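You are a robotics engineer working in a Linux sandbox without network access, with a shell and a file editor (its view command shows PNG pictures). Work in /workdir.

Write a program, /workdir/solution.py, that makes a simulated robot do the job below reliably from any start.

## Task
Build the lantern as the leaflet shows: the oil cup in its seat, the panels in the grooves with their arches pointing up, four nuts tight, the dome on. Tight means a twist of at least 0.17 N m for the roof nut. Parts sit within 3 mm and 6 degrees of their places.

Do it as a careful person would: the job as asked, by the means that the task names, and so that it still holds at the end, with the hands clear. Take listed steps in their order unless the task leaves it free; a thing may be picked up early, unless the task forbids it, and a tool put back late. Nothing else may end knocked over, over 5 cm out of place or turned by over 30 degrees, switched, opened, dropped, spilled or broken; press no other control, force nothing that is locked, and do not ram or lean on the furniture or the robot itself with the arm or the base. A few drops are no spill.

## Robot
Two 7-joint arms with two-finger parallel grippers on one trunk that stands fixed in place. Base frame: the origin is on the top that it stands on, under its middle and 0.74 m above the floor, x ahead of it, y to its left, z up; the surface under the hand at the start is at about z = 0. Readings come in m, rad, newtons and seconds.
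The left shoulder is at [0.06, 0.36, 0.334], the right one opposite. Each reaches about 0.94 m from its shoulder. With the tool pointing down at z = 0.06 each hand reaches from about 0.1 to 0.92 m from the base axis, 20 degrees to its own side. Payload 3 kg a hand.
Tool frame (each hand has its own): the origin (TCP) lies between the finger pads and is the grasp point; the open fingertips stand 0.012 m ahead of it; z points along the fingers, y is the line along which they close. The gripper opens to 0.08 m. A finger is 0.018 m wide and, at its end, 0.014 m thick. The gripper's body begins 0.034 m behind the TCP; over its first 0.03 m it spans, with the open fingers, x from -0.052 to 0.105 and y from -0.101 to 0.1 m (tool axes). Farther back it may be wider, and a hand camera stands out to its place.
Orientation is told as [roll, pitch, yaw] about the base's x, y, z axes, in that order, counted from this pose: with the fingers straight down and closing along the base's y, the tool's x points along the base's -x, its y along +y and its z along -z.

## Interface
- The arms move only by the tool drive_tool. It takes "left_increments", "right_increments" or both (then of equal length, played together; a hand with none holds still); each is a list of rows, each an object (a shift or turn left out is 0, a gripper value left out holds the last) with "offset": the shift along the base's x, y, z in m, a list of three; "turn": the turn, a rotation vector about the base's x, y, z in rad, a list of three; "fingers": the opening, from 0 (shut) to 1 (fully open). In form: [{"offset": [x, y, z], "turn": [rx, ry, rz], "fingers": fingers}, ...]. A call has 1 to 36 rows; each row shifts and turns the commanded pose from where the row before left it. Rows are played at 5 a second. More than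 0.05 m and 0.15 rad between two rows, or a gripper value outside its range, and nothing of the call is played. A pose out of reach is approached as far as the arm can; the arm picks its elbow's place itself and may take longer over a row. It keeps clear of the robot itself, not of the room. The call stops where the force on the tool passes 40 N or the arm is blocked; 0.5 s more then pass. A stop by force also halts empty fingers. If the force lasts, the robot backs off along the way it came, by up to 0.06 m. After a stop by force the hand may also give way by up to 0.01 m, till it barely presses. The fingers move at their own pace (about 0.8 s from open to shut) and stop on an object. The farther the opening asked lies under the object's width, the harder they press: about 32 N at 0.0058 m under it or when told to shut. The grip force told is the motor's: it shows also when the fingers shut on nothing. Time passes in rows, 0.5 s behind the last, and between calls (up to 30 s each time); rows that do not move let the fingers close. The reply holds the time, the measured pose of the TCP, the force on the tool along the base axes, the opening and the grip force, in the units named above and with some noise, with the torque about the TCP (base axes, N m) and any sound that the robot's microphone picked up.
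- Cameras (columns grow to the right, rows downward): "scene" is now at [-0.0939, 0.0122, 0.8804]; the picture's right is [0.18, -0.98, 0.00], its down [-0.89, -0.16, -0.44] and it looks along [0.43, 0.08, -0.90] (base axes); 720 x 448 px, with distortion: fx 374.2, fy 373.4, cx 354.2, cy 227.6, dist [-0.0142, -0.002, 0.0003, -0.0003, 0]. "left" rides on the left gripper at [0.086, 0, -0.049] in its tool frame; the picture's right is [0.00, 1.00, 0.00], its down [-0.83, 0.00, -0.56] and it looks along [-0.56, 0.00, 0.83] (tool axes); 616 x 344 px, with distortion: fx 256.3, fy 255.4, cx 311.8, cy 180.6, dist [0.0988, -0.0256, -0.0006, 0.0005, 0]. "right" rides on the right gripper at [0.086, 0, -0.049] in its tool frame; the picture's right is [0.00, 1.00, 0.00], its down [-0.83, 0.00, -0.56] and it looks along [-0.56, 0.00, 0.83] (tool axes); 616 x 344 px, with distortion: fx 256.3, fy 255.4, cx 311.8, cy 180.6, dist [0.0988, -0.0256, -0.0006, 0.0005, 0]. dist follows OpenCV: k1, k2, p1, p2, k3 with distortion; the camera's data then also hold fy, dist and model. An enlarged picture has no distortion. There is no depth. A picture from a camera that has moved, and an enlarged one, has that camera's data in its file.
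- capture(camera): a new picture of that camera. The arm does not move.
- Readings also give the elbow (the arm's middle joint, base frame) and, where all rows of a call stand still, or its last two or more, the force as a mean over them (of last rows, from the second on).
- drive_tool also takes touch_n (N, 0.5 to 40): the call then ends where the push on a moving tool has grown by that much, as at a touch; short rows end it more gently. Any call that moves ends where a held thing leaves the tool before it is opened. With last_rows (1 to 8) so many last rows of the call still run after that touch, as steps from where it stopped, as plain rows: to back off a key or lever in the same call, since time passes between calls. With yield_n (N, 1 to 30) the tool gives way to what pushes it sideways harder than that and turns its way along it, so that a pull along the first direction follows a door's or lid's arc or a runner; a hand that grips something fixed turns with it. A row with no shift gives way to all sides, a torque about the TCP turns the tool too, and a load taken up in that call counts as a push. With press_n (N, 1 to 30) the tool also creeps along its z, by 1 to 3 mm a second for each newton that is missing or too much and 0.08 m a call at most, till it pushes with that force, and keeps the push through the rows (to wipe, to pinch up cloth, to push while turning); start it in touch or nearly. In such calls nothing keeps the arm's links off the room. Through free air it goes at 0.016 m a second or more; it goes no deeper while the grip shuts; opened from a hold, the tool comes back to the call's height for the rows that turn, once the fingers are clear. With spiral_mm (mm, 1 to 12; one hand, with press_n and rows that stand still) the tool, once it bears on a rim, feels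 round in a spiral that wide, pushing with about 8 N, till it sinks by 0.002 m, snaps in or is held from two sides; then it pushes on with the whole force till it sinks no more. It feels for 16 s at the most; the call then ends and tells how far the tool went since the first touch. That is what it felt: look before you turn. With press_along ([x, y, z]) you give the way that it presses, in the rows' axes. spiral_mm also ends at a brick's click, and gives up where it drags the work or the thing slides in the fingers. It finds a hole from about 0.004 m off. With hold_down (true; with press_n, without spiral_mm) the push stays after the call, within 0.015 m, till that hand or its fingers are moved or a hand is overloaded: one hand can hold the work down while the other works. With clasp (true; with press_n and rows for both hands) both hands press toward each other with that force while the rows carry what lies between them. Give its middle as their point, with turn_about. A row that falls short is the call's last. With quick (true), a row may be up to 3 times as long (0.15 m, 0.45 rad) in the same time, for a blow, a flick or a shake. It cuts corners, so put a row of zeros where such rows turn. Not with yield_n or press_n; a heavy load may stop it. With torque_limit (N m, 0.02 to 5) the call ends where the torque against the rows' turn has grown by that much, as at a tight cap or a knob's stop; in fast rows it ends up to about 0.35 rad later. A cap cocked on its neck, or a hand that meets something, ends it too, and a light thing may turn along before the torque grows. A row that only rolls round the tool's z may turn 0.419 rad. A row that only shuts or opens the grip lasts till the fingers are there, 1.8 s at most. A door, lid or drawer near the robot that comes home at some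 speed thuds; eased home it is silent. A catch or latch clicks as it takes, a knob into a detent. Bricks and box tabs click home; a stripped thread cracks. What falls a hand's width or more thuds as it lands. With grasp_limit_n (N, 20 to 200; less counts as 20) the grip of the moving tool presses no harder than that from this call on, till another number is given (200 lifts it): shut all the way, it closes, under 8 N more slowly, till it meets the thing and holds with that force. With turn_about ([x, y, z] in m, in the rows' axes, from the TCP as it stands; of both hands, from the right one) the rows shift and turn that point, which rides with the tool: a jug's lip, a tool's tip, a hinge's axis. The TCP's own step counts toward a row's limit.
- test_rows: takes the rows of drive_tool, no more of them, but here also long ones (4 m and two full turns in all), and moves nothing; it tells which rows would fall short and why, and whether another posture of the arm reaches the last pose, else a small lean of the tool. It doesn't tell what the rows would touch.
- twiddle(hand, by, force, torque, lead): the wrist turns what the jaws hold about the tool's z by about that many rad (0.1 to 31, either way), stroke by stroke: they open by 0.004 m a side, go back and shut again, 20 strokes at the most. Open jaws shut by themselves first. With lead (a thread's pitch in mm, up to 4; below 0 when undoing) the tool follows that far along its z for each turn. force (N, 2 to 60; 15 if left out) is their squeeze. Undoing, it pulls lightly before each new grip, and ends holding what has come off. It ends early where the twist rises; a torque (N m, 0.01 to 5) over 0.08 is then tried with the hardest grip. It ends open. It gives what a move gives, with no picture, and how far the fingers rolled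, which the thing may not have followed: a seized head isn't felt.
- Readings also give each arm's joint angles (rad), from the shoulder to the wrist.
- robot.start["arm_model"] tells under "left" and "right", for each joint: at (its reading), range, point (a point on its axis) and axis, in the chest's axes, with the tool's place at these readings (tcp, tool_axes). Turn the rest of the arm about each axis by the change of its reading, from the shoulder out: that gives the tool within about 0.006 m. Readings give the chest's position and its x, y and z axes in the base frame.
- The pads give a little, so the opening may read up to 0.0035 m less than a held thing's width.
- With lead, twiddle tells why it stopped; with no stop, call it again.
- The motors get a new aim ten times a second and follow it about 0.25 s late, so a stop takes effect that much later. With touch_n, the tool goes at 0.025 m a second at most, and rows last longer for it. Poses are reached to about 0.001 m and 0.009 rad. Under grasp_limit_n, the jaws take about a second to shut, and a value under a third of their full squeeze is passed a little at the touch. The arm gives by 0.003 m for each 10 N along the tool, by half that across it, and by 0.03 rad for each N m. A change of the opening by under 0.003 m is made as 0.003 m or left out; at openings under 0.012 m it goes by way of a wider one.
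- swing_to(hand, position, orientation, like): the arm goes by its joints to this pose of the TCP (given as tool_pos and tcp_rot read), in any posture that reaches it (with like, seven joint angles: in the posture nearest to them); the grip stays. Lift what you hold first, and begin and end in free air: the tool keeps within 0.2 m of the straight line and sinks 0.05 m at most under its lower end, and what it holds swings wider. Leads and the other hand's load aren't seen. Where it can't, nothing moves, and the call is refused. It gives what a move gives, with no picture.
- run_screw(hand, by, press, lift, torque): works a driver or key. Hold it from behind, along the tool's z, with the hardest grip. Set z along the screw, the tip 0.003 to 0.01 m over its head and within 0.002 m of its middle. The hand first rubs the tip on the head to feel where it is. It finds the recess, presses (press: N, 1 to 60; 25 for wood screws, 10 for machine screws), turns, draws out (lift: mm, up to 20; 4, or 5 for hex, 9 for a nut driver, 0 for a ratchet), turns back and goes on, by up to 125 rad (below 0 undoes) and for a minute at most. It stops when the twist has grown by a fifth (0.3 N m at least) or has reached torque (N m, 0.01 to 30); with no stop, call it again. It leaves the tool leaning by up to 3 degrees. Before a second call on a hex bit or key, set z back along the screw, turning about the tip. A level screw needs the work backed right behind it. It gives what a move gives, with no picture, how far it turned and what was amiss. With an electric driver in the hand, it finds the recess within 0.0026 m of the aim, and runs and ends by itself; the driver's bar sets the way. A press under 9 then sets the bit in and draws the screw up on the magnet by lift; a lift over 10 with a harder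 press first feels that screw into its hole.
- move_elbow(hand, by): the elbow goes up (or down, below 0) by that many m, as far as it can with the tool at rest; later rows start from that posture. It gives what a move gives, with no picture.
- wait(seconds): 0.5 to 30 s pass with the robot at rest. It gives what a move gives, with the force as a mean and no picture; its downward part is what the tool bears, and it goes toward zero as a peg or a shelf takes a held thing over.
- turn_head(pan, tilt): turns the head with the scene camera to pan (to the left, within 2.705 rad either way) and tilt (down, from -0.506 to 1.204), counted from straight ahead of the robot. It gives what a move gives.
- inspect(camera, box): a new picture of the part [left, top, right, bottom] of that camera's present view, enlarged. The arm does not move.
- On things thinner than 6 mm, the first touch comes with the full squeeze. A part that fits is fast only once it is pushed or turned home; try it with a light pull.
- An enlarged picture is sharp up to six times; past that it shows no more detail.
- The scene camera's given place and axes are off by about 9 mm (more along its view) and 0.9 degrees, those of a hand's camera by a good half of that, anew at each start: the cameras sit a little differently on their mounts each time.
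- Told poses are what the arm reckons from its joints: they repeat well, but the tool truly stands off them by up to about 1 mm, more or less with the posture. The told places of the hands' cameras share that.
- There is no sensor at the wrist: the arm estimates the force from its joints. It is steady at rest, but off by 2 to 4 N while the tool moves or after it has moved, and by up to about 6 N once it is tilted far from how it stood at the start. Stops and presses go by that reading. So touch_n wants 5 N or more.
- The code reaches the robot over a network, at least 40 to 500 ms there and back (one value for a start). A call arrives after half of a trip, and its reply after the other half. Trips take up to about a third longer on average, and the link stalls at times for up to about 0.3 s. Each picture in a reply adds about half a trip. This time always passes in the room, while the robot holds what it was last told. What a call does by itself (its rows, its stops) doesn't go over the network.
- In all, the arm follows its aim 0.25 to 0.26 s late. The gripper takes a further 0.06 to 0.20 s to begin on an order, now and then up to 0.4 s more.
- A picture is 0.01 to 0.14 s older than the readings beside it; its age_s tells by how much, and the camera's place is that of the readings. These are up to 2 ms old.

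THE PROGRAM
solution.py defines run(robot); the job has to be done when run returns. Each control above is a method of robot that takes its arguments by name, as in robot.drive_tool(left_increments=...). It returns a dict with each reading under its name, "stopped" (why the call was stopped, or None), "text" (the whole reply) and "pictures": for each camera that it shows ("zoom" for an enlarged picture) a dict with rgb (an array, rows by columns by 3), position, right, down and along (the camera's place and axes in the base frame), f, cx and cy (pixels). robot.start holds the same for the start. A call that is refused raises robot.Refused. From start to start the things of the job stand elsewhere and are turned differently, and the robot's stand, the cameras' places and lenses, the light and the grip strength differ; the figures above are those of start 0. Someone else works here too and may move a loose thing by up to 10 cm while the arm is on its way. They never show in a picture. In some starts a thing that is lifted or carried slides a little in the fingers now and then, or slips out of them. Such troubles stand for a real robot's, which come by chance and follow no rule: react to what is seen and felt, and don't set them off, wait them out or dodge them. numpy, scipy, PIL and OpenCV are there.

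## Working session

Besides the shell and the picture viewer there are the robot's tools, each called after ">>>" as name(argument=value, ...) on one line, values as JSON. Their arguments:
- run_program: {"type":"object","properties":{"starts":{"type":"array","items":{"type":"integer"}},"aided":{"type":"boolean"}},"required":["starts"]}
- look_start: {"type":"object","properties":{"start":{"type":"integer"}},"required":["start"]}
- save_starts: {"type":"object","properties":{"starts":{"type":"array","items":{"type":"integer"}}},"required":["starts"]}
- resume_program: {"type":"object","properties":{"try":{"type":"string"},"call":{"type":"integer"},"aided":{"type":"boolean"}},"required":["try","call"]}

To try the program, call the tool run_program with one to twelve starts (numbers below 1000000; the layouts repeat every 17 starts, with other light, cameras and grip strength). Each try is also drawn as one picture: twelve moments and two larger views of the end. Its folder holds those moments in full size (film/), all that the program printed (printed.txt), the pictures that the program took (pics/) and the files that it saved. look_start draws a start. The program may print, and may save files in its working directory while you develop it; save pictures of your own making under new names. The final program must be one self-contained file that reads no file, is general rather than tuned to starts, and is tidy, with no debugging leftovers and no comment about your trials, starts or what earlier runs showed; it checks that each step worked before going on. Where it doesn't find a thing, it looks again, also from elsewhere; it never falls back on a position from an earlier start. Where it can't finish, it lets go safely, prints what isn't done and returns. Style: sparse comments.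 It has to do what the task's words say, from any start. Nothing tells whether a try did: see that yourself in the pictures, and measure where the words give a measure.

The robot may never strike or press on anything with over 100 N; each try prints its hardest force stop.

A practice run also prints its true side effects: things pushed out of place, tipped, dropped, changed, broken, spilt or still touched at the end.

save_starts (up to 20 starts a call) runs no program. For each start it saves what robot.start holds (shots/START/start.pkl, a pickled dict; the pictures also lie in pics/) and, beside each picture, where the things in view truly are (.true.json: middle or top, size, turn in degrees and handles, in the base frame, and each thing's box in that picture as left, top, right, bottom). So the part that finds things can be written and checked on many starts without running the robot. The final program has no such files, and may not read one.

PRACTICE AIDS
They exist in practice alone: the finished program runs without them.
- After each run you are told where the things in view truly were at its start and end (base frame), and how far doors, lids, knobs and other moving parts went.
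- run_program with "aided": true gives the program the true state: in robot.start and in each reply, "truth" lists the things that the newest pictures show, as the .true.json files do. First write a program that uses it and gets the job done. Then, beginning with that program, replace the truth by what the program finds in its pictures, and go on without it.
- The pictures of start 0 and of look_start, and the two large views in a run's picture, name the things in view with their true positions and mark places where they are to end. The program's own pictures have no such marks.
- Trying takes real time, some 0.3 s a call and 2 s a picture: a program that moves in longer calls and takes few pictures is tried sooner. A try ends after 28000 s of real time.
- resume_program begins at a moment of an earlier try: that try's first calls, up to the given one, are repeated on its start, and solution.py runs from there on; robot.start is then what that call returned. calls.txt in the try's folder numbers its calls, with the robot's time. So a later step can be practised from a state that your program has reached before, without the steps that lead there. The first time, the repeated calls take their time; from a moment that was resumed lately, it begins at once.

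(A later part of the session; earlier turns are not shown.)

```bash
cd /workdir && cat src/f_job.py
```

```text
# ---------------------------------------------------------------- handling

STEEPEST = 58 * DEG
MIDDLE = np.array([0.38, 0])
FROM_ABOVE = 0, -12, 12, -24, 24, -36, 36, 46, 55
FROM_BESIDE = [sign * lean for lean in (44, 62, 78, 93, 108, 124, 138) for sign in (1, -1)]
EDGEWAYS = [spin(z=90 * DEG), spin(z=-90 * DEG)]
# How far a part may have slid down or aside between the pads, and how much better it then has to fit.
SLIDES = (0, 0, 0), (0.003, 0, 0.055), (0.011, 0, 0.12), (0, 0.003, 0.08)
Plan = namedtuple('Plan', 'cost seat arm pinch grasp posture', defaults=[np.inf, 0] + [None] * 4)


class Pinch:
    """A way to take a part, in mm and degrees.

    The pads close at a height over its foot, with the tool leaning from its axis and drawn back; the hand
    lifts it by hover, and has to let go when it is still short of its seat.
    """

    def __init__(self, height, width, opening, hover, leans, spins=turns(24), back=0, short=0, thin=False):
        self.width, self.opening, self.hover, self.back, self.short = MM * np.array([width, opening, hover, back, short])
        self.clearance, self.bite = (0.3 * MM, -0.5 * MM) if thin else (2.5 * MM, 4 * MM)
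        self.poses = np.array([yaw @ shift(z=height * MM) @ spin(y=lean * DEG) @ FINGERS_DOWN @ shift(z=-self.back)
                               for lean in leans for yaw in spins])
        self.tips = MM * np.array([(x, side * y, 12) for x in (-9, 9) for side in (-1, 1)
                                   for y in (width / 2, opening / 2 + 12)])

    def grasps(self, pose, boxes):
        """Tool poses in the part's frame, raised till the fingertips clear what is under them, and their costs."""
        tools = pose @ self.poses
        tips = placed(tools, self.tips)
        lift = np.maximum(height(tips, boxes) + self.clearance - tips[..., 2], 0).max(1)
        depth = np.abs(tools[:, 2, :3]) @ [0.009, 0, 0.012 - self.back]
        tools[:, 2, 3] += lift
        fair = (tilt_of(tools) < STEEPEST) & (lift < depth - self.bite)
        return inv(pose) @ tools[fair], (1.2 * tilt_of(tools) + 5 * np.abs(tools[:, 2, 1]))[fair]

    def descents(self, goals, sweep=0.):
        """Key poses of the way down to each goal, from the goal up."""
        twists = [goals @ spin(z=angle) for angle in (-sweep, sweep) if sweep]
        return np.stack(twists + [shift(z=self.hover * part) @ goals for part in (0, 0.25, 0.6, 1)], 1)


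# The pinches that a part can be mounted with, and further ones to move it with.
# A panel slides the last of its way by itself: held down there, it would lever the posts over.
MOUNTING = {'cup': [Pinch(25, 39.5, 60, 80, FROM_ABOVE), Pinch(19, 38, 56, 80, FROM_BESIDE)],
            'post': [Pinch(91, 14, 28, 135, FROM_ABOVE, turns(4)), Pinch(91, 14, 28, 90, (44, -44, 54, -54), turns(4))],
            'panel': [Pinch(83, 2, 20, 105, (0, -12, 12, -24, 24, -36, 36, 48), turns(2), short=35),
                      Pinch(72, 74, 80, 90, (44, -44, 54, -54), EDGEWAYS, short=51, thin=True)],
            'roof': [Pinch(19.5, 54, 74, 80, (0, -12, 12, -24, 24, 36))],
            'nut': [Pinch(16.5, 25, 40, 70, [0])],
            'dome': [Pinch(66, 15, 36, 70, FROM_ABOVE), Pinch(23, 57, 76, 80, FROM_BESIDE)]}
MOVING = {**MOUNTING,
          'post': [Pinch(at, 14, 26, 70, FROM_BESIDE[2:-2], turns(4)) for at in (57, 25, 91)],
          'panel': [Pinch(at, 74, 80, 70, (48, -48, 62, -62, 118, -118, 132, -132), EDGEWAYS, thin=True)
                    for at in (45, 18, 74)],
          'nut': [Pinch(16.5, 25, 40, 70, FROM_ABOVE), Pinch(14.5, 25, 38, 70, FROM_BESIDE, back=6)]}
ANYHOW = Pinch(0, 0, 48, 60, FROM_ABOVE)
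SHUT = Pinch(0, 0, 0, 70, (0, -20, 20, -40, 40), turns(12), back=12)
BY_STUD = Pinch(121, 6, 40, 70, [0])
RING = Pinch(25.5, 31, 44, 70, (0, -12, 12), [SAME, spin(z=np.pi)])


class Handler:
    """Takes parts, carries them and puts them on the table."""

    def __init__(self, robot):
        self.cell, self.base = Cell(robot), Thing('base')
        self.reserved = []
        self.unsure, self.parted = set(), set()

    def hand_of(self, thing):
        return thing.holder if thing.holder in self.cell.arms else None

    def loose(self):
        return [thing for thing in self.cell.standing() if thing.holder is None and thing.kind in MOVING]

    def placings(self, arm, thing, pinch, grasps, seats, sweep=0.):
        """Cost and hovering posture for each grasp at each seat."""
        goals = np.array([shift(z=pinch.short * seat[2, 2]) @ seat @ grasp for grasp in grasps for seat, _ in seats])
        _, first, index = np.unique(goals.reshape(-1, 16).round(4) + 0., axis=0, return_index=True, return_inverse=True)
        goals, index = goals[first], index.ravel()
        outward = goals[:, :2, 3] - self.base.pose[:2, 3]
        facing = np.sum(unit(goals[:, :2, 0]) * unit(outward), 1)
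        fair = np.abs(facing) > 0.97 if sweep else tilt_of(goals) < STEEPEST
        costs, postures = np.full(len(goals), np.inf), np.zeros((len(goals), 7))
        costs[fair], postures[fair] = arm.rate(pinch.descents(goals[fair], sweep), pinch.opening, [thing])
        costs += 1.2 * tilt_of(goals) + 0.2 * (abs(norm(outward, axis=1) - 0.05) < 0.03) * (1 - facing)
        return (costs[index].reshape(len(grasps), -1) + [cost for _, cost in seats],
                postures[index].reshape(len(grasps), -1, 7))

    def blind(self, arm, thing, tools):
        """Whether something stands between the camera and a thing when the hand is just over these poses."""
        eyes = (shift(z=0.03) @ tools @ arm.eye)[:, :3, 3]
        sight = np.linspace(eyes, cloud([thing]).mean(0), 30)[:-5]
        return distance(sight, self.cell.boxes((thing.holder or thing).family())).min(0) < 0.003

    def choose(self, thing, pinches, seats, sweep=0., limit=np.inf):
        """The cheapest plan to take a thing to one of the seats."""
        best, boxes = Plan(limit), self.cell.boxes([thing])
        for rank, pinch in enumerate(pinches):
            origin = shift(*cloud([thing]).mean(0)) if pinch is ANYHOW else thing.pose
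            grasps, extra = pinch.grasps(origin, boxes)
            grasps, extra = inv(thing.pose) @ origin @ grasps, extra + 0.5 * rank
            fair = tilt_of(np.array([seat for seat, _ in seats])[:, None] @ grasps).min(0) < STEEPEST
            for arm in self.cell.arms:
                chosen = np.flatnonzero(fair & (extra < best.cost))
                costs, postures = arm.rate(pinch.descents(thing.pose @ grasps[chosen]), pinch.opening, [thing])
                costs += extra[chosen] + 0.2 * (np.abs(arm.joints - REST)[:6].max() < 0.1)
                costs += 1.5 * self.blind(arm, thing, thing.pose @ grasps[chosen])
                cheap = [k for k in np.argsort(costs) if costs[k] < best.cost][:max(5, 300 // len(seats))]
                if cheap:
                    costs = costs[cheap, None] + self.placings(arm, thing, pinch, grasps[chosen[cheap]], seats, sweep)[0]
                    if costs.min() < best.cost:
                        k, seat = np.unravel_index(costs.argmin(), costs.shape)
                        best = Plan(costs.min(), seat, arm, pinch, grasps[chosen[cheap[k]]], postures[cheap[k]])
        return best

    def free_spots(self, thing, count):
        """Roomy places in the middle part of the table, each with a cost."""
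        cell = self.cell
        spots = np.stack(np.meshgrid(np.arange(0.22, cell.far - 0.12, 0.02), np.arange(-0.44, 0.45, 0.02), 0), -1)
        spots = spots.reshape(-1, 3)
        boxes = cell.boxes(thing.family()) + self.reserved
        boxes.append((self.base.pose, LANTERN))
        points = apply(LYING[thing.kind] if thing.kind in MARKS else SAME, thing.shape.points)
        room = distance(spots, boxes) - max(norm(points[:, :2], axis=1).max(), 0.018)
        tall = distance(spots + [0, 0, 0.09], [box for box in boxes if box[1][4] > 0.06])
        feet = distance(spots, cell.columns)
        costs = (20 * np.maximum(0.06 - room, 0) + 8 * np.maximum(0.17 - tall, 0) + 8 * np.maximum(0.25 - feet, 0)
                 + norm(spots[:, :2] - MIDDLE, axis=1) + 0.5 * norm(spots[:, :2] - thing.pose[:2, 3], axis=1))
        costs[(room < 0.008) | (spots[:, 1] < cell.right + 0.1)] = np.inf
        chosen = []
        while len(chosen) < count and np.isfinite(costs.min()):
            chosen.append((shift(*spots[costs.argmin()]), costs.min()))
            costs[norm(spots - chosen[-1][0][:3, 3], axis=1) < 0.07] = np.inf
        if not chosen:
            raise Trouble('there is no free place on the table')
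        return chosen

    def table_seats(self, thing, attitude, count=4):
        return [(spot @ yaw @ attitude, cost) for spot, cost in self.free_spots(thing, count) for yaw in turns(12)]

    def mislay(self, thing):
        thing.attach(None, thing.pose)
        self.cell.things += [thing] * (thing not in self.cell.things)
        self.cell.missing.append(thing)
        self.unsure.add(thing)

    def lose(self, thing, why):
        self.mislay(thing)
        raise Trouble(why)

    def locate(self, arm, view, thing, spread):
        """Measures a thing on the table, as far as the view shows it; if it has gone, it counts as missing."""
        points, before = cloud(thing.family()), thing.pose
        others = [other for other in self.cell.standing() if other not in thing.family()]
        if np.mean(view.shows(view.project(points)) & ~view.hidden(points, others)) < 0.2:
            return
        spins, rise = not (upright(thing) and thing.kind in ROUND), 0.002 * (not upright(thing))
        support = view.fit(thing, shift(*cloud([thing]).mean(0)), [spread, spread, rise, 0, 0, spins * spread * 12],
                           self.cell.known())
        thing.move(shift(z=before[2, 3] - thing.pose[2, 3]) @ thing.pose)
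        shown = view.outline(thing.family()) & ~view.outline(view.fingers + arm.load)
        if support < 0.25 or not shown.any() or view.masks()[1][shown].mean() > (0.45 if thing.kind == 'panel' else 0.3):
            thing.move(before)
            self.lose(thing, f'the {thing.kind} is not where it was')

    def refine(self, view, thing):
        """Measures a part within the play that its holder leaves it."""
        lean = 0.02 if thing.holder is self.base else 0.1
        play = {'post': [0.001, 0.001, 0, 0.015, 0.015, 0.1], 'panel': [0.002, 0.001, 0, lean, 0.005, 0.02],
                'roof': [0.002, 0.002, 0, 0, 0, 0.02]}.get(thing.kind, [0.002, 0.002, 0, 0, 0, 0])
        return view.fit(thing, thing.pose, play, self.cell.known())

    def holds(self, arm):
        return abs(arm.opening - arm.width) < min(0.003, 0.6 * arm.width)

    def check_hold(self, arm, thing):
        if not self.holds(arm):
            raise Trouble(f'the {thing.kind} has slipped in the fingers')

    def measure_held(self, arm, view, thing, slides=SLIDES):
        """Measures how a part lies between the pads; a slide is believed only if it fits clearly better."""
        self.check_hold(arm, thing)
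        before, known, tried = thing.pose, self.cell.known(), []
        play = [0.0002, 0.0006, 0, 0.008, 0.015, 0.01] if thing.kind in MARKS else [0.001, 0.0006, 0, 0.003, 0.003, 0]
        level = frame(arm.pose[:3, 3], [np.cross(arm.pose[:3, 1], [0, 0, 1]), arm.pose[:3, 1], [0, 0, 1]])
        for drop, aside, doubt in slides:
            thing.move(shift(z=-drop) @ before)
            if thing.kind in ROUND:
                support = view.fit(thing, level, [0.0003 + aside, 0.0006, 0.004 * (not aside), 0, 0, 0], known)
            else:
                if doubt:
                    view.fit(thing, level, [aside, 0, 0.004 * (not aside), 0, 0, 0], known)
                support = view.fit(thing, arm.pose, play, known)
            tried.append((support - doubt, thing.pose))
        support, pose = max(tried, key=lambda entry: entry[0])
        thing.move(pose if support > 0.25 else before)
        if support <= 0.25:
            raise Trouble(f'the {thing.kind} cannot be made out in the fingers')

    def over(self, thing, goal):
        """The pose from which the open fingers come straight down round a thing."""
        way = unit([0, 0, 1] - goal[2, 1] * goal[:3, 1])
        return shift(*way * np.clip(cloud([thing])[:, 2].max() - goal[2, 3] + 0.022, 0.015, 0.06)) @ goal

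    def hover(self, thing, plan):
        """Brings the open hand over a thing."""
        arm, root, planned = plan.arm, thing.holder or thing, thing.pose
        self.cell.other(arm).park()
        arm.travel(plan.posture)
        self.locate(arm, arm.look(cloud(root.family()), 0.02), root, 0.014)
        if norm(gap(planned, thing.pose)[0]) > 0.01:
            raise Trouble(f'the {thing.kind} stands off the place that was planned for')
        arm.go(self.over(thing, thing.pose @ plan.grasp), opening=plan.pinch.opening)

    def approach(self, thing, plan):
        """Brings the open hand over a thing and measures it from close by."""
        arm, root = plan.arm, thing.holder or thing
        self.hover(thing, plan)
        view = arm.look(cloud([thing]))
        if root is thing:
            self.locate(arm, view, thing, 0.004)
            if thing.kind in MARKS and not upright(thing) and turn_right_way([view], thing, self.cell.known()):
                thing.move(lying(thing, LYING[thing.kind]))
                raise Trouble(f'the {thing.kind} lies the other way round than was planned for')
        elif self.refine(view, thing) < 0.35:
            self.lose(thing, f'the {thing.kind} is not in its place in the {root.kind}')
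        elif thing.kind == 'post':
            self.unsure.discard(thing)
            if find_grooves(view, thing):
                raise Trouble('the post has its grooves on other sides than was planned for')

    def reach(self, thing, plan):
        arm, goal = plan.arm, thing.pose @ plan.grasp
        arm.go(shift(*0.7 * gap(goal, self.over(thing, goal))[0]) @ goal)
        deeper = 0.003 * (plan.pinch.bite < 0)
        if arm.go(shift(z=-deeper) @ goal, step=0.004, touch=7) and gap(goal, arm.pose)[0][2] > 0.002:
            arm.barred.append(goal)
            raise Trouble(f'the hand met something on its way down to the {thing.kind}')

    def take(self, thing, plan):
        arm, pinch = plan.arm, plan.pinch
        self.reach(thing, plan)
        arm.grip(0)
        if arm.opening < 0.001 or pinch.width and abs(arm.opening - pinch.width) > 0.003:
            arm.grip(pinch.opening)
            arm.barred.append(arm.pose)
            raise Trouble(f'the fingers did not close well on the {thing.kind}')
        askew = gap(inv(plan.grasp), inv(arm.pose) @ thing.pose)[0]
        thing.attach(arm, shift(askew[0], 0, askew[2]) @ inv(plan.grasp))
        arm.pinch, arm.width, arm.patience = pinch, arm.opening, 3
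        arm.drive([{'offset': [0, 0, 0.002]}] * 2)
        arm.rise(0.016, step=0.005)
        arm.rise(pinch.hover - 0.02, step=0.03)
        self.check_hold(arm, thing)

    def carry(self, arm, thing, seats, sweep=0.):
        """Brings the held thing over the best of the seats and tells which that is."""
        costs, postures = self.placings(arm, thing, arm.pinch, [inv(thing.place)], seats, sweep)
        if not np.isfinite(costs.min()):
            raise Trouble(f'the {thing.kind} cannot be brought to its place as it is held')
        arm.travel(postures[0, costs.argmin()])
        return int(costs.argmin())

    def release(self, arm, thing, holder, place):
        arm.grip(arm.pinch.opening)
        thing.attach(holder, place)
        arm.rise(0.03, step=0.01)
        arm.rise(0.04)

    def set_down(self, arm, thing, seats, rest=None):
        """Puts the held thing on the table. Without a rest pose that it comes to, it has to be looked for."""
        seat = seats[self.carry(arm, thing, seats)][0]
        arm.go(shift(z=0.03) @ seat @ inv(thing.place))
        if rest is not None:
            self.measure_held(arm, arm.look(cloud([thing]), 0.015), thing)
        arm.go(shift(z=-0.004) @ seat @ inv(thing.place), step=0.002, touch=5)
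        self.cell.things += [thing] * (thing not in self.cell.things)
        if rest is None:
            self.mislay(thing)
            self.release(arm, thing, None, thing.pose)
        else:
            self.release(arm, thing, None, levelled(thing.pose, rest))
            self.locate(arm, arm.look(cloud([thing]), 0.02), thing, 0.008)

    def put_away(self, arm, thing):
        """Puts a held thing on the table as it is, or with the hand straightened."""
        straight = spin(*unit(np.cross(arm.pose[:3, 2], [0, 0, -1])) * tilt_of(arm.pose))
        options = [(thing.pose, 0, 0), (straight @ thing.pose, 0.003, 1.5), (straight @ thing.pose, 0.015, 3)]
        seats = [(seat, cost + extra) for pose, up, extra in options
                 for seat, cost in self.table_seats(thing, shift(z=up) @ grounded(thing.kind, pose), 14)]
        self.set_down(arm, thing, seats)

    def shift_to(self, thing, pinches, seats, rest, limit):
        """Moves a thing to one of these places on the table; False if no arm can at less than this cost."""
        plan = self.choose(thing, pinches, seats, limit=limit)
        if plan.arm:
            self.approach(thing, plan)
            self.take(thing, plan)
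            self.set_down(plan.arm, thing, seats, rest)
        return bool(plan.arm)

    def stand_up(self, thing, limit):
        """Sets a round part upright in a roomy place; a lying one with the hand tilted first one way, then the other."""
        leans = (0,) if upright(thing) or thing.kind != 'nut' else (8, 16)
        seats = [(seat, cost + lean / 15) for lean in leans
                 for seat, cost in self.table_seats(thing, shift(z=8.6 * MM * np.sin(lean * DEG)) @ spin(y=lean * DEG))]
        return self.shift_to(thing, MOVING[thing.kind], seats, SAME, limit)

    def lay_down(self, thing, limit):
        """Lays a part in a roomy place, turned so that a tilted hand can take it there."""
        rest, pinch = LYING[thing.kind], (MOVING if thing.kind in ROUND else MOUNTING)[thing.kind][-1]
        grasps = pinch.grasps(rest, [])[0]
        grasps = grasps[(tilt_of(grasps) < STEEPEST) & (np.abs((rest @ grasps)[:, 2, 1]) < 0.01)]
        seats = self.table_seats(thing, rest)
        later = np.min([self.placings(arm, thing, pinch, grasps, seats)[0] for arm in self.cell.arms], (0, 1))
        seats = [(seat, cost) for (seat, _), cost in zip(seats, later) if np.isfinite(cost)]
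        return bool(seats) and self.shift_to(thing, MOVING[thing.kind], seats, rest, limit)

    def fetch(self, thing, limit):
        """Takes a part any way round and puts it in a roomy place."""
        return self.shift_to(thing, [ANYHOW], self.table_seats(thing, grounded(thing.kind, thing.pose)), None, limit)

    def make_room(self, thing):
        """Moves a loose part to a better place or attitude; False if no hand gets at it."""
        return not thing.holder and any(
            thing.kind not in MARKS and self.stand_up(thing, limit)
            or thing.kind in LYING and not upright(thing) and self.lay_down(thing, limit)
            or thing.kind == 'nut' and self.fetch(thing, limit) for limit in (5.3, np.inf))

    def open_ways(self, thing):
        """Short shifts over the table that nothing bars to a thing, those to the most room first."""
        balls, ways = placed(thing.pose, filling(thing)), np.insert(0.06 * circle(16), 2, 0, 1)
        tracks = balls + np.linspace(0, ways, 7, axis=1)[:, :, None]
        room = distance(tracks, self.cell.boxes([thing]) + self.cell.columns).min(2)
        ends = tracks[:, -1].mean(1)
        costs = norm(ends[:, :2] - MIDDLE, axis=1) - 3 * np.minimum(room[:, -1], 0.08)
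        fair = (room.min(1) > min(room[0, 0] - 0.003, 0.02)) & (ends[:, 1] > self.cell.right + 0.06)
        return [ways[k] for k in np.argsort(costs) if fair[k]]

    def rake(self, thing):
        """Pushes a loose part toward open ground with the shut fingers, or draws it with their tips on top of it."""
        balls = filling(thing)
        spots, low = placed(thing.pose, balls), cloud([thing])[:, 2].min()
        top = max(spots, key=lambda spot: spot[2] - 2 * norm((spot - spots.mean(0))[:2])) + [0, 0, balls[0, 3]]
        for way, behind in product(self.open_ways(thing), (True, False)[int(top[2] - low < 0.012):]):
            back = behind * (0.025 - ((cloud([thing]) - top) @ unit(way)).min())
            tools = shift(*top - back * unit(way) - [0, 0, behind * (top[2] - low - 0.008)]) @ SHUT.poses
            way = way + back * unit(way) / 2
            paths = np.stack([shift(*way * part + [0, 0, up * (top[2] - low + 0.04)]) @ tools
                              for part, up in ((1, 1), (1, 0), (0.5, 0), (0, 0), (0, 1))], 1)
            for arm in self.cell.arms:
                costs, postures = arm.rate(paths, 0, [thing])
                costs += 2 * tilt_of(tools)
                if np.isfinite(costs.min()):
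                    self.cell.other(arm).park()
                    arm.travel(postures[costs.argmin()])
                    arm.go(shift(z=0.02) @ tools[costs.argmin()], opening=0)
                    self.mislay(thing)
                    arm.go(shift(z=-0.003 if behind else -0.015) @ tools[costs.argmin()], step=0.002, touch=6)
                    arm.go(shift(*way) @ arm.pose, step=0.004, touch=15)
                    return True
        return False

    def clear_round(self, thing):
        """Moves a loose neighbour away from a thing; False if there is none left that a hand gets at."""
        for other in sorted(self.loose(), key=lambda other: norm(gap(thing.pose, other.pose)[0])):
            near = distance(cloud([thing]), other.boxes()).min() < 0.03 + 1.5 * cloud([other])[:, 2].max()
            if near and other is not thing and (thing, other) not in self.parted and self.make_room(other):
                self.parted.add((thing, other))
                return True
        return False
```

```bash
cd /workdir && sed -n 1,270p src/g_job.py
```

```text
# ---------------------------------------------------------------- the job

STROKE = 0.835
EASY = 2.5
# How high over its seat a part first meets the lantern.
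ENTRY = {'cup': 0.005, 'post': 0.011, 'panel': 0.092, 'roof': 0.012, 'nut': 0.009, 'dome': 0.007}
# How far over its seat it may be let go.
HOME = {'cup': 0.003, 'post': 0.005, 'panel': 0.02, 'roof': 0.005, 'nut': 0.0076, 'dome': 0.004}


class Job(Handler):
    def __init__(self, robot):
        super().__init__(robot)
        self.racks = [Thing('post rack'), Thing('panel rack')]
        self.parts = [Thing('cup'), *self.racks[0].load, *self.racks[1].load, Thing('roof'),
                      *[Thing('nut') for _ in range(4)], Thing('dome')]
        self.done, self.slack, self.leaning, self.panels_checked = set(), set(), set(), False

    def mounted(self, kind):
        return [part for part in self.base.load if part.kind == kind]

    def settled(self, part):
        if part.holder is not self.base or part in self.slack | self.leaning or part.kind == 'post' and part in self.unsure:
            return False
        ways, angles = gap(part.place, np.array(PLACES[part.kind]))
        return np.any(np.all(np.abs(ways) < [0.007, 0.007, 0.003], 1) & (norm(angles, axis=1) < 0.5))

    def vacancies(self, part):
        """The places on the base that are left for a part, as seats, and how far the hand turns there.

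        A post that no hand brings in the right way round may go in otherwise and be turned afterwards.
        """
        spins = SPINS['post'] if part.kind == 'post' and part.holder is not self.base else [SAME]
        options = [(place @ turn, 3 * bool(k)) for k, turn in enumerate(spins)
                   for place in vacant(PLACES[part.kind], self.base, part)]
        return ([place for place, _ in options], [(self.base.pose @ place, cost) for place, cost in options],
                STROKE * (part.kind == 'nut'))

    # ------------------------------------------------------------ making ready

    def rehearse(self, site, rated, ignored=()):
        """Thinks the build through with the base at a site; tells the sum of the costs that rated gives the parts."""
        saved, missing = [(thing, thing.holder, thing.place) for thing in [self.base, *self.parts]], self.cell.missing
        self.cell.missing = [*missing, *ignored]
        self.base.attach(None, site)
        total = 0.
        for part in self.parts:
            if part.holder is not self.base and np.isfinite(total):
                places, *goal = self.vacancies(part)
                plan = rated(part, *goal)
                total += plan.cost
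                part.attach(self.base, places[plan.seat])
        for thing, holder, place in saved:
            thing.attach(holder, place)
        self.cell.missing = missing
        return total

    def effort(self, part, seats, sweep):
        """What a part costs at its best seat; a loose one could be moved first, so its own place doesn't count."""
        pinch = MOUNTING[part.kind][0]
        if part.holder in self.racks:
            return self.choose(part, MOUNTING[part.kind][:-1], seats, sweep)
        grasps = pinch.poses[::24 if part.kind in ROUND else 1]
        costs = np.min([self.placings(arm, part, pinch, grasps, seats, sweep)[0] for arm in self.cell.arms], (0, 1))
        return Plan(costs.min(), costs.argmin())

    def pull(self, way):
        """The cheapest plan to pull the base this way by its ring, and the loose parts that lie in its track."""
        base, loose, best = self.base, self.loose(), Plan()
        track = placed(np.array([shift(*way * part) @ base.pose for part in np.linspace(0, 1, 15)]), filling(base))
        room = distance(track, self.cell.boxes([base, *loose]) + self.cell.columns).min(1)
        tools = shift(*base.pose[:3, 3]) @ spin(z=heading(way) + np.pi / 2) @ RING.poses
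        paths = np.stack([shift(*way * part + [0, 0, up * RING.hover]) @ tools
                          for part, up in ((1, 1), (1, 0), (0.5, 0), (0, 0), (0, 1))], 1)
        for arm in self.cell.arms if room.min() > min(room[0] - 0.002, 0.02) else ():
            costs, postures = arm.rate(paths, RING.opening, [base, *loose])
            costs += 1.2 * tilt_of(tools)
            if costs.min() < best.cost:
                best = Plan(costs.min(), 0, arm, RING, inv(base.pose) @ tools[costs.argmin()], postures[costs.argmin()])
        return best, [part for part in loose if distance(track, part.boxes()).min() < 0.02
                      or best.arm and distance(placed(paths[:, 1:4], hand_balls(0.04)), part.boxes()).min() < 0.02]

    def site_base(self):
        """Pulls the base toward the middle of the table if there is no room to work where it stands."""
        base, options = self.base, []
        if np.isfinite(self.rehearse(base.pose, self.effort, self.loose())):
            return
        inward = heading(MIDDLE - base.pose[:2, 3])
        for length, angle in product((0.07, 0.13, 0.2, 0.28), (-60, -30, 0, 30, 60)):
            way = length * spin(z=inward + angle * DEG)[:3, 0]
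            plan, blockers = self.pull(way)
            if plan.arm and (length < 0.2 or len(options) < 3):
                cost = self.rehearse(shift(*way) @ base.pose, self.effort, self.loose())
                print('site', way, cost, plan.cost, len(blockers))
                if np.isfinite(cost):
                    options.append((cost + plan.cost + 3 * len(blockers) + 10 * length, way, plan, blockers))
        for _, way, plan, blockers in sorted(options, key=lambda option: option[0]):
            self.reserved = [(shift(*way * part) @ base.pose, LANTERN) for part in np.linspace(0, 1, 6)]
            if all(self.make_room(part) for part in blockers):
                self.drag(plan, way)
                break
        self.reserved = []

    def drag(self, plan, way):
        arm, base = plan.arm, self.base
        self.approach(base, plan)
        self.reach(base, plan)
        arm.grip(RING.width)
        arm.go(shift(*way) @ arm.pose, step=0.008)
        arm.pinch = RING
        self.release(arm, base, None, shift(*way) @ base.pose)
        self.locate(arm, arm.look(cloud([base]), 0.02), base, 0.014)

    def prepare(self, part):
        """Stands a nut up, and moves a part that the lantern would hem in; False if no hand gets at it yet."""
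        def rated(other, *goal):
            return self.choose(part, MOUNTING[part.kind], *goal) if other is part else Plan(0)

        return upright(part) and self.rehearse(self.base.pose, rated) < EASY or self.make_room(part) and upright(part)

    def make_ready(self):
        self.persist(self.site_base)
        waiting = [part for part in self.loose() if part.kind != 'cup']
        for _ in range(3):
            waiting = [part for part in waiting if not self.persist(self.prepare, part)]

    # ------------------------------------------------------------ mounting

    def guides(self, part, place):
        """The mounted parts that a part goes into or onto."""
        if part.kind in ('nut', 'dome'):
            return self.mounted('roof')
        posts = sorted(self.mounted('post'), key=lambda post: norm((post.place - place)[:2, 3]))
        return posts[:{'panel': 2, 'roof': 4}.get(part.kind, 0)]

    def seat(self, part, place):
        """Where a part belongs, going by its guides."""
        pose, guides = self.base.pose @ place, self.guides(part, place)
        if part.kind == 'panel':
            a, b = (min(apply(post.pose, GROOVE_TOPS), key=lambda top: norm(top - pose[:3, 3])) for post in guides)
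            return shift(*(a + b)[:2] / 2, pose[2, 3]) @ spin(z=heading((b - a) * np.sign((b - a) @ pose[:3, 0])))
        if part.kind == 'roof':
            pose[:2, 3] = np.mean([(post.pose @ shift(z=0.115))[:2, 3] for post in guides], 0)
        elif guides:
            roof = guides[0]
            pose = roof.pose @ inv(min(PLACES['roof'], key=lambda ideal: norm(ideal - roof.place))) @ place
        return pose

    def sight(self, arm, part, place):
        """Measures the held part and its seat, first in a wide picture, then in a close one."""
        view = arm.look(cloud(self.base.family() + [part]))
        self.measure_held(arm, view, part)
        self.locate(arm, view, self.base, 0.006)
        seat, points = self.seat(part, place), cloud([part])
        points = points[points[:, 2] < points[:, 2].min() + 0.05]
        view = arm.look(np.vstack([points, seat[:3, 3] + [0, 0, ENTRY[part.kind]]]), 0.025)
        self.measure_held(arm, view, part, SLIDES[:1])
        if not self.mounted('roof'):
            view.fit(self.base, seat, [0.002, 0.002, 0, 0, 0, 0.005], self.cell.known())
        if part.kind != 'roof':
            for guide in self.guides(part, place):
                self.refine(view, guide)

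    def twist(self, arm, nut, angle, **options):
        arm.drive([{'turn': [0, 0, angle / 12]}] * 12, turn_about=gap(arm.pose, nut.pose)[0].tolist(), **options)

    def feel(self, arm):
        arm.drive([{}] * 3, press_n=8, press_along=[0, 0, -1], spiral_mm=4)

    def insert(self, arm, part, place):
        """Lowers the held part into its seat, or starts a nut on its stud; on a rim it feels for the way in."""
        short = arm.pinch.short
        entry = ENTRY[part.kind] - short

        def aim(height):
            return shift(z=short + height) @ self.seat(part, place) @ inv(part.place)

        def left():
            return gap(aim(0), arm.pose)[0][2]

        view = arm.look(cloud(self.base.family() + [part]))
        self.measure_held(arm, view, part)
        self.locate(arm, view, self.base, 0.012)
        for _ in range(3):
            arm.go(aim(entry + 0.012), step=0.03)
            self.sight(arm, part, place)
            for height in (0.008, 0.005, 0.002):
                arm.go(aim(entry + height))
            if part.kind == 'nut':
                arm.go(aim(0.004), step=0.002, touch=6)
                self.twist(arm, part, -2 * STROKE, press_n=5, press_along=[0, 0, -1])
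            elif part.kind == 'panel':
                if arm.go(aim(entry - 0.008), step=0.002, touch=6):
                    self.feel(arm)
                if 0 < left() < entry - 0.004:
                    arm.go(aim(0), step=0.005, touch=8)
            elif arm.go(aim(-0.004), step=0.002, touch=6) and left() > HOME[part.kind] - 0.0005:
                print(part.kind, 'left', (gap(aim(0), arm.pose)[0] / MM).round(1), arm.reading('contact_force'))
                self.feel(arm)
                print(part.kind, 'felt', (gap(aim(0), arm.pose)[0] / MM).round(1), arm.reading('contact_force'))
            print(part.kind, 'left', (gap(aim(0), arm.pose)[0] / MM).round(1), arm.reading('contact_force'))
            self.check_hold(arm, part)
            if left() < HOME[part.kind]:
                return
            if part.kind == 'nut':
                self.twist(arm, part, 2 * STROKE)
            if not self.withdraw(arm, entry + 0.012 - left()):
                return
        if part.kind == 'roof':
            self.doubt_posts()
        raise Trouble(f'the {part.kind} does not go into its place')

    def withdraw(self, arm, height):
        """Lifts a hand; False if what it holds is fast."""
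        arm.rise(0.002)
        return not arm.rise(max(height - 0.002, 0.002), step=0.003, touch=12)

    def screw(self, arm, nut, place):
        """Runs a nut that has just been started down in quick strokes, then twists it till the wrist feels it tight."""
        end = shift(*nut.pose[:2, 3], place[2, 3] + 0.0195) @ spin(z=heading(-arm.pose[:3, 0])) @ FINGERS_DOWN
        forth = [{'fingers': 0}] + [{'turn': [0, 0, -STROKE / 2]}] * 4
        back = [{'fingers': 0.39}] + [{'turn': [0, 0, STROKE / 2]}] * 4
        started = nut.holder is arm
        arm.grip(0.031)
        nut.attach(self.base, place)
        self.slack.add(nut)
        arm.go(end)
        for _ in range(6 * started):
            if arm.drive((back + forth) * 3) or arm.opening < 0.02:
                break
        # A weak grip slips before the higher twist is reached.
        if self.tighten(arm, end, 0.19, 24) and (self.tighten(arm, end, 0.27, 3) or self.tighten(arm, end, 0.19, 2)):
            self.slack.remove(nut)

    def tighten(self, arm, end, torque, rounds):
        for _ in range(rounds):
            arm.grip(0.031)
            arm.go(end @ spin(z=-2 * STROKE))
            stopped = self.cell.call('twiddle', hand=arm.name, by=2 * STROKE, lead=1, torque=torque, force=40)['stopped']
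            print('twiddle', stopped)
            if stopped and ('twist' in stopped or 'nothing' in stopped):
                return 'twist' in stopped
        return False

    def corner_plan(self, part, pinch):
        """The cheapest plan to reach down to a mounted post or nut with room to turn the hand both ways."""
        seats, plans = [(part.pose @ yaw, 0) for yaw in turns(24)], []
        for arm in self.cell.arms:
            costs, postures = self.placings(arm, part, pinch, pinch.poses[:1], seats, STROKE)
            plans.append(Plan(costs.min(), 0, arm, pinch, pinch.poses[costs.argmin()], postures[0, costs.argmin()]))
        plan = min(plans, key=lambda plan: plan.cost)
        if np.isinf(plan.cost):
            raise Trouble(f'no hand reaches the {part.kind} on the lantern')
        return plan

    def return_to(self, nut):
        """Brings an open hand down round a nut that is on its stud, and tells which hand that is."""
        plan = self.corner_plan(nut, MOUNTING['nut'][0])
        self.approach(nut, plan)
        self.reach(nut, plan)
        plan.arm.pinch = plan.pinch
        plan.arm.go(plan.arm.pose @ spin(z=STROKE))
        return plan.arm

    def plumb(self, post):
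        """The pose of a mounted post if it stood straight."""
        places = [place @ turn for place in PLACES['post'] for turn in SPINS['post']]
        return self.base.pose @ min(places, key=lambda place: norm(place - post.place))
```

```bash
cd /workdir && sed -n 271,520p src/g_job.py; cat dev/debug.py
```

```text
    def leans(self, view, post):
        """Whether a post is seen to lean so far that it will not right itself."""
        before, seat, supports = post.pose, self.plumb(post), []
        for play in (0.015, 0.1):
            post.move(seat)
            supports.append(view.fit(post, seat, [0.001, 0.001, 0, play, play, 0.07], self.cell.known()))
        far = post.pose[2, 2] < np.cos(2 * DEG)
        post.move(before)
        return far and supports[1] > max(supports[0] + 0.1, 0.55)

    def doubt_posts(self):
        self.leaning = set(self.mounted('post'))
        self.done -= self.leaning
        self.panels_checked = False

    def straighten(self, post):
        """Sets a mounted post upright by closing the fingers on its stud from two sides."""
        post.move(self.plumb(post))
        plan = self.corner_plan(post, BY_STUD)
        arm = plan.arm
        self.hover(post, plan)
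        self.reach(post, plan)
        for angle in (-45, 45, -45):
            arm.go(post.pose @ plan.grasp @ spin(z=angle * DEG))
            arm.grip(0)
            caught = abs(arm.opening - BY_STUD.width) < 0.002
            arm.grip(BY_STUD.opening)
        arm.rise(0.06, step=0.02)
        if not caught:
            raise Trouble('the fingers did not close well on the stud')
        self.leaning.remove(post)

    def check_panels(self):
        """Looks at the panels from several sides while they can still be put right."""
        supports = {panel: [] for panel in self.mounted('panel')}
        for view in self.cell.look_round(self.base.pose[:3, 3]):
            view.fit(self.base, self.base.pose, [0.006, 0.006, 0, 0, 0, 0.07], self.cell.known())
            for panel in supports:
                before = panel.pose
                if abs(apply(inv(before), view.pose[:3, 3])[1]) > 0.03:
                    supports[panel].append(self.refine(view, panel))
                    panel.move(before)
        print('not t panels', [np.round(s, 2) for s in supports.values()])
        self.panels_checked = True
        for panel in supports:
            if max(supports[panel], default=1) < 0.6:
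                self.done.remove(panel)
                self.mislay(panel)

    def verify(self, arm, part):
        """Looks whether a part that was let go sits in its place, or has stuck on its way down."""
        view = arm.look(cloud(self.base.family()), 0.015)
        self.locate(arm, view, self.base, 0.012)
        seat = part.pose
        tried = [(self.refine(view, part), part.pose)]
        for height in np.arange(0.007, 0.01 + arm.pinch.short, 0.008):
            part.move(shift(z=height) @ seat)
            tried.append((view.fit(part, seat, [0.0003, 0.0003, 0.004, 0, 0, 0], self.cell.known()) - 0.1, part.pose))
        support, pose = max(tried, key=lambda entry: entry[0])
        part.move(pose)
        if part.kind in MARKS and any(self.leans(view, post) for post in self.mounted('post')):
            self.doubt_posts()
        if support < (0.55 if part.kind == 'panel' else 0.3):
            self.lose(part, f'the {part.kind} is not seen in its place')

    def mount(self, part):
        """One step toward having a part in its place."""
        places, seats, sweep = self.vacancies(part)
        self.panels_checked &= part.kind != 'panel'
        if part.kind == 'nut' and part.holder is self.base:
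            arm, place = self.return_to(part), min(places, key=lambda place: norm((place - part.place)[:3, 3]))
        else:
            if not self.hand_of(part):
                plan = self.choose(part, MOUNTING[part.kind], seats, sweep)
                if not plan.arm:
                    return self.free(part)
                self.approach(part, plan)
                if self.settled(part):
                    return
                self.take(part, plan)
            arm = part.holder
            place = places[self.carry(arm, part, seats, sweep)]
            self.insert(arm, part, place @ spin(z=sweep))
        if part.kind == 'nut':
            self.screw(arm, part, place)
        self.release(arm, part, self.base, inv(self.base.pose) @ self.seat(part, place))
        self.verify(arm, part)

    def free(self, part):
        """Moves a part that no hand can mount from where it is, or else what is in its way."""
        if not (self.make_room(part) or self.clear_round(part) or not part.holder and self.rake(part)):
            raise Trouble(f'no hand can bring the {part.kind} to its place')

    # ------------------------------------------------------------ putting things right

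    def berths(self, part):
        """Holders and places that a part may have come to sit in."""
        berths = [(rack, slot) for rack in self.racks if RACKED[rack.kind][0] == part.kind
                  for slot in vacant(RACKED[rack.kind][1], rack, part)]
        if all(other.holder is self.base or other.kind == part.kind for other in self.parts[:self.parts.index(part)]):
            places = {(*place[:2, 3].round(3),): place for place in self.vacancies(part)[0]}
            berths += [(self.base, place) for place in places.values()]
        return berths

    def review(self, views):
        """Corrects the places of the things that these views show, in case they were knocked."""
        for thing, view in product(self.cell.standing(), views):
            if thing.holder is None and view.shows(view.project(cloud(thing.family()))).mean() > 0.7:
                before, turn = thing.pose, 0.15 * (not upright(thing) or thing.kind not in ROUND)
                still = view.fit(thing, before, [0.001, 0.001, 0, 0, 0, 0], self.cell.known())
                axes = shift(*cloud([thing]).mean(0))
                if view.fit(thing, axes, [0.014, 0.014, 0, 0, 0, turn], self.cell.known()) < max(still + 0.1, 0.4):
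                    thing.move(before)

    def seek(self, part):
        """Finds a part that has fallen or has been moved."""
        cell, berths, best = self.cell, self.berths(part), (0.45, None, None)
        for spot in cell.clues(part):
            views = cell.look_round(spot)
            if not views:
                continue
            self.review(views)
            search = Search(views, part, cell.known())
            seats = [holder.pose @ place for holder, place in berths]
            seats += [shift(z=0.006) @ seat for seat in seats if part.kind == 'nut']
            poses = [(seat, 0.001, 0.1) for seat in seats if norm(seat[:2, 3] - spot[:2]) < 0.1]
            for pose, play, bonus in poses + [(pose, 0.002, 0) for pose in search.candidates(spot, cell.boxes())]:
                merit = search.merit(pose, play) + bonus
                apart = [cloud([part]).mean(0) - cloud([other]).mean(0) for other in cell.known() if other.kind == part.kind]
                if merit > best[0] and all(norm(way) > 0.012 for way in apart):
                    best = merit, part.pose, views
            if best[0] > 0.65:
                break
        _, pose, views = best
        if views is None:
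            raise Trouble(f'the {part.kind} is nowhere to be seen')
        part.move(pose)
        cell.missing.remove(part)
        if part.kind in MARKS:
            turn_right_way(views, part, cell.known())
        for holder, place in berths:
            seat = holder.pose @ place
            pose = max((part.pose @ turn for turn in SPINS[part.kind]), key=lambda pose: pose[:3, 0] @ seat[:3, 0])
            way, turn = gap(seat, pose)
            proud = np.clip(way[2], 0, 0.007) * (part.kind == 'nut')
            if norm(way - [0, 0, proud]) < 0.003 and norm(turn) < (0.2 if holder in self.racks else 0.14):
                cell.things.remove(part)
                self.slack |= {part} if part.kind == 'nut' else set()
                return part.attach(holder, shift(z=proud) @ place)
        if resting(part) is not None:
            part.move(resting(part))

    def lift_clear(self, arm):
        """Raises a hand with its part, or without it if that is gone or fast."""
        low = arm.pose[2, 3] < 0.2
        for thing in list(arm.load):
            arm.grip(0)
            if arm.opening < 0.001 or low and not self.withdraw(arm, 0.02):
                self.mislay(thing)
        if not arm.load and arm.reading('grasp_force') > 5:
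            arm.grip(arm.opening + 0.008)
        if low:
            arm.rise(min(0.1, 0.22 - arm.pose[2, 3]), step=0.02)
        if not arm.load:
            arm.grip(0.08)

    def recover(self, keep):
        """Lifts the hands clear, puts down what they should not keep, and finds what is missing."""
        cell = self.cell
        for arm in cell.arms:
            self.lift_clear(arm)
            arm.patience -= 1
            for thing in list(arm.load):
                if thing is not keep or arm.patience < 0 or not self.holds(arm):
                    self.put_away(arm, thing)
        if not set(cell.missing) <= set(self.parts):
            cell.find()
        for thing in list(cell.missing):
            if thing not in self.parts:
                raise Trouble(f'the {thing.kind} is nowhere to be seen')
            self.seek(thing)

    def persist(self, action, *arguments):
        """Tries an action till it meets no trouble, putting things right in between."""
        for attempt in range(12):
            try:
                if attempt or self.cell.missing:
                    self.recover(self.due() if action == self.advance else None)
                return action(*arguments)
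            except Trouble as trouble:
                print('trouble:', trouble)
        raise Trouble('too many troubles in one step')

    def due(self):
        """The first part, in the leaflet's order, that is not done."""
        return next((part for part in self.parts if part not in self.done), None)

    def advance(self):
        part = self.due()
        if self.settled(part):
            self.done.add(part)
        elif part in self.leaning and part.holder is self.base:
            self.straighten(part)
        elif part.kind == 'roof' and not self.panels_checked:
            self.check_panels()
        else:
            self.mount(part)

    def build(self):
        steps = dict.fromkeys(self.parts, 0)
        while self.due():
            steps[self.due()] += 1
            if steps[self.due()] > 14:
                raise Trouble(f'the {self.due().kind} could not be mounted')
            self.persist(self.advance)

    def leave(self):
        """Puts down what the hands hold and takes them away."""
        self.cell.missing = []
        for arm in self.cell.arms:
            try:
                self.lift_clear(arm)
                for thing in list(arm.load):
                    self.put_away(arm, thing)
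                arm.park()
            except Trouble as trouble:
                print(f'the {arm.name} hand stays where it is:', trouble)


def run(robot):
    job = Job(robot)
    try:
        job.cell.survey([job.base, *job.racks, *[part for part in job.parts if not part.holder]])
        job.make_ready()
        job.build()
    except Trouble as trouble:
        print('not finished:', trouble)
    job.leave()
    for part in job.parts:
        if not job.settled(part):
            loose = part.kind == 'nut' and part.holder is job.base
            print(f'not done: a {part.kind} is not', 'tight' if loose else 'in its place')


# ---- development hooks
import pickle as _pk, time as _time, traceback as _tb, builtins as _bi
np.set_printoptions(precision=2,suppress=True,linewidth=170)
_L={'n':0,'calls':0,'views':[],'cell':None,'quiet':0}
_KIND={'lantern base':'base','oil cup':'cup','lantern roof':'roof','lantern dome':'dome','roof nut':'nut','grooved post':'post','pierced panel':'panel','post rack':'post rack','panel rack':'panel rack'}
_MID={'base':9,'cup':13,'roof':9,'dome':39,'nut':16.7,'post':57.5,'panel':45.5,'post rack':8.5,'panel rack':11}
_f=open('log.txt','w'); _v=open('verbose.txt','w')
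def _log(*a):
    c=_L['cell']; _bi.print('[%d %.0fs]'%(_L['calls'],c.readings['t'] if c else 0),*a,file=_f,flush=True)
def print(*a):
    _log('##',*a)
    if any(w in str(a[0]) for w in ('not fin','not done','not t','not s')): _bi.print('[%d]'%_L['calls'],*a)
_call=Cell.call
def call(self,name,**k):
    _L['cell']=self
    try: r=_call(self,name,**k)
    except Trouble:
        _log('REFUSED',name,{a:np.round(b,3).tolist() if a in('position','orientation','like') else b for a,b in k.items()},[a.joints for a in self.arms]); raise
    _L['calls']+=1
    if name!='inspect':
        kk={a:(('%d rows sum %s %s %s'%(len(b),np.sum([x.get('offset',[0,0,0]) for x in b],0)*1000,np.sum([x.get('turn',[0,0,0]) for x in b],0)/DEG,[x['fingers'] for x in b if 'fingers' in x])) if 'increments' in a else (np.round(b,3).tolist() if isinstance(b,list) else b)) for a,b in k.items()}
        _bi.print('[%d]'%_L['calls'],name,kk,'\n   ',r['text'].replace('\n',' | '),file=_v,flush=True)
    if r.get('stopped') and 'as much as was asked' not in r['stopped']: _log('STOP',name,r['stopped'])
    if r.get('heard'): _log('HEARD',name,r['heard'])
    if name=='inspect': _L['pic']=r['pictures']['zoom']; _L['truth']=r.get('truth',[])
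    return r
Cell.call=call
def _state(c):
    return [(t.kind,t.pose,getattr(t.holder,'kind',getattr(t.holder,'name',None))) for t in c.known()]
_look=Arm.look
def look(self,*a,**k):
    v=_look(self,*a,**k); v.id=_L['calls']; v.truth=_L['truth']; v.fits=[]
    p=dict(_L['pic']); p['rgb']=cv2.imencode('.png',p['rgb'])[1]
    _pk.dump(dict(id=v.id,pic=p,mount=self.mount,wood=self.wood,tool=self.pose,opening=self.opening,truth=v.truth,state=_state(self.cell),arm=self.name),_L['out']); _L['out'].flush()
    return v
Arm.look=look
def _err(t,truth):
    c=apply(t.pose,np.array([0,0,_MID[t.kind]*MM])); L=[u for u in truth if _KIND.get(u['name'])==t.kind]
    if not L: return ''
    u=min(L,key=lambda u:norm(c-u['centre'])); per={'base':90,'roof':90,'post':360,'panel':180,'post rack':180,'panel rack':180}.get(t.kind)
    y=(heading(t.pose[:3,0])/DEG-u['yaw']+per/2)%per-per/2 if per else 0
    return 'err %s %.1f tilt %.1f/%s'%(((c-u['centre'])/MM).round(1),y,np.arccos(np.clip(t.pose[2,2],-1,1))/DEG,u['tilt'])
_fit=View.fit
def fit(self,thing,axes,spread,others=()):
    b=thing.pose; s=_fit(self,thing,axes,spread,others); whole=thing.kind!='panel rack'
    if not _L['quiet']:
        w,r=gap(b,thing.pose); held=thing.holder in _L['cell'].arms
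        _log('  fit v%d'%self.id,thing.kind+'*'*held,'%.2f'%s,'mv',(w/MM).round(1),(r/DEG).round(1),_err(thing,self.truth))
        _pk.dump(dict(fit=self.id,kind=thing.kind,dots=self.project(self.contour(thing.family() if whole else [thing],[o for o in others if o not in (thing.family() if whole else [thing])])[0])),_L['out'])
    return s
View.fit=fit
_ident=View.identify
def identify(self,*a):
    _L['quiet']=1; r=_ident(self,*a); _L['quiet']=0
    s=' '.join('%s %.2f'%(f[1].kind,f[3]) for f in sorted(self.found,key=lambda f:-f[0])[:4])
    if r: b=r[0].pose; r[0].move(r[1]); s+=' at %s '%r[1][:3,3]+_err(r[0],self.truth); r[0].move(b)
    _log('  identify v%d'%self.id,s); return r
View.identify=identify
def _wrap(cls,name,show=None):
    f=getattr(cls,name)
    def g(self,*a,**k):
        if not show: _log(name,*[getattr(x,'kind',getattr(x,'name','')) for x in a])
        t=_time.process_time(); r=f(self,*a,**k)
        if show: _log(name,show(self,a,r),'cpu %.1f'%(_time.process_time()-t))
        return r
    setattr(cls,name,g)
for n in('approach','take','insert','set_down','release','recover','make_room','clear_round','stand_up','lay_down','screw','prepare','drag','seek','rake','fetch','return_to','straighten','check_panels','doubt_posts'): _wrap(Job,n)
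_wrap(Job,'choose',lambda s,a,r:(a[0].kind,round(float(r.cost),2))+((r.arm.name,r.posture.round(2),'pinch %d tilt %.0f'%(a[1].index(r.pinch),tilt_of(a[0].pose@r.grasp)/DEG)) if r.arm else ()))
def _pose(t,P): 
    b=t.pose; t.move(P); s='%s tilt %.0f '%((apply(P,np.array([0,0,_MID[t.kind]*MM]))/MM).round(0),np.arccos(np.clip(P[2,2],-1,1))/DEG)+_err(t,_L.get('truth',[])); t.move(b); return s
_wrap(Search,'merit',lambda s,a,r:'%.2f (%.2f %.2f) '%(r,*s.parts)+_pose(s.thing,s.thing.pose))
_wrap(Search,'candidates',lambda s,a,r:(a[0].round(3),[v.id for v in s.views]))
_wrap(Cell,'map_room',lambda s,a,r:(round(s.far,3),round(s.left,3),round(s.right,3),[(t.pose[:2,3].round(3),round(heading(t.pose[:3,0])/DEG)) for t in s.leaflet]))
_wrap(Arm,'calibrate',lambda s,a,r:np.r_[s.mount[:3,3],gap(SAME,s.mount)[1]]*1000)
_PINCHES=[None,ANYHOW,RING]+[p for d in(MOUNTING,MOVING) for L in d.values() for p in L]
def _everything(job): return job.cell.arms+[job.base]+job.racks+job.parts
def _save(job):
    c=job.cell; E=_everything(job); ix=lambda t:None if t is None else E.index(t)
    d=dict(things=[(ix(t.holder),t.place.tolist()) for t in E[2:]],listed=[ix(t) for t in c.things],missing=[ix(t) for t in c.missing],
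           leaning=[ix(t) for t in job.leaning],slack=[ix(t) for t in job.slack],checked=bool(job.panels_checked),unsure=[ix(t) for t in job.unsure],holds=[(_PINCHES.index(a.pinch),a.width,a.patience) for a in c.arms],arms=[(a.mount.tolist(),np.array(a.wood).tolist(),a.eye.tolist()) for a in c.arms],fix=[(p.tolist(),[float(x) for x in b]) for p,b in c.fixtures],
           edges=[float(x) for x in(c.far,c.left,c.right)],leaflet=[t.pose.tolist() for t in c.leaflet],model=c.readings['arm_model'],
           lens=[{k:(np.array(v).tolist() if k!='rgb' else v.shape) for k,v in a.lens.items() if k in('rgb','f','cx','cy','position','right','down','along')} for a in c.arms])
    _bi.print(_L['calls'],repr(d),file=open('states.txt','a'))
def _load(robot,d,calls):
    st=dict(robot.start); st['arm_model']=d['model']; st['pictures']={n:dict(l,rgb=np.zeros(l['rgb'])) for n,l in zip(('left','right'),d['lens'])}
    class P:
        start=st
        def __getattr__(s,n): return getattr(robot,n)
    job=Job(P()); c=job.cell; E=_everything(job); _L['calls']=calls; _L['cell']=c
    for t,(h,p) in zip(E[2:],d['things']): t.attach(None if h is None else E[h],np.array(p))
    c.things=[E[k] for k in d['listed']]; c.missing=[E[k] for k in d['missing']]
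    for a,(m,w,e) in zip(c.arms,d['arms']): a.mount,a.wood,a.eye=np.array(m),np.array(w),np.array(e)
    job.leaning={E[k] for k in d.get('leaning',[])}; job.slack={E[k] for k in d.get('slack',[])}; job.panels_checked=d.get('checked',False)
    job.unsure={E[k] for k in d.get('unsure',[])}
    for a,(p,w,n) in zip(c.arms,d.get('holds',[])): a.pinch,a.width,a.patience=_PINCHES[p],w,n
    while job.due() and job.settled(job.due()): job.done.add(job.due())
    c.fixtures=[(np.array(p),tuple(b)) for p,b in d['fix']]; c.far,c.left,c.right=d['edges']; c.leaflet=[Thing('leaflet',np.array(p)) for p in d['leaflet']]
    return job
def _saving(name):
    f=getattr(Job,name)
    def g(self,*a,**k):
        _save(self); return f(self,*a,**k)
    setattr(Job,name,g)
for n in('mount','prepare','site_base','recover','straighten','check_panels'): _saving(n)
_run=run
def run(robot):
    _L['out']=open('views.pkl','wb')
    try: _run(robot)
    except Exception: _bi.print(_tb.format_exc())
    _log('END cpu',_time.process_time()); _L['out'].close()
```

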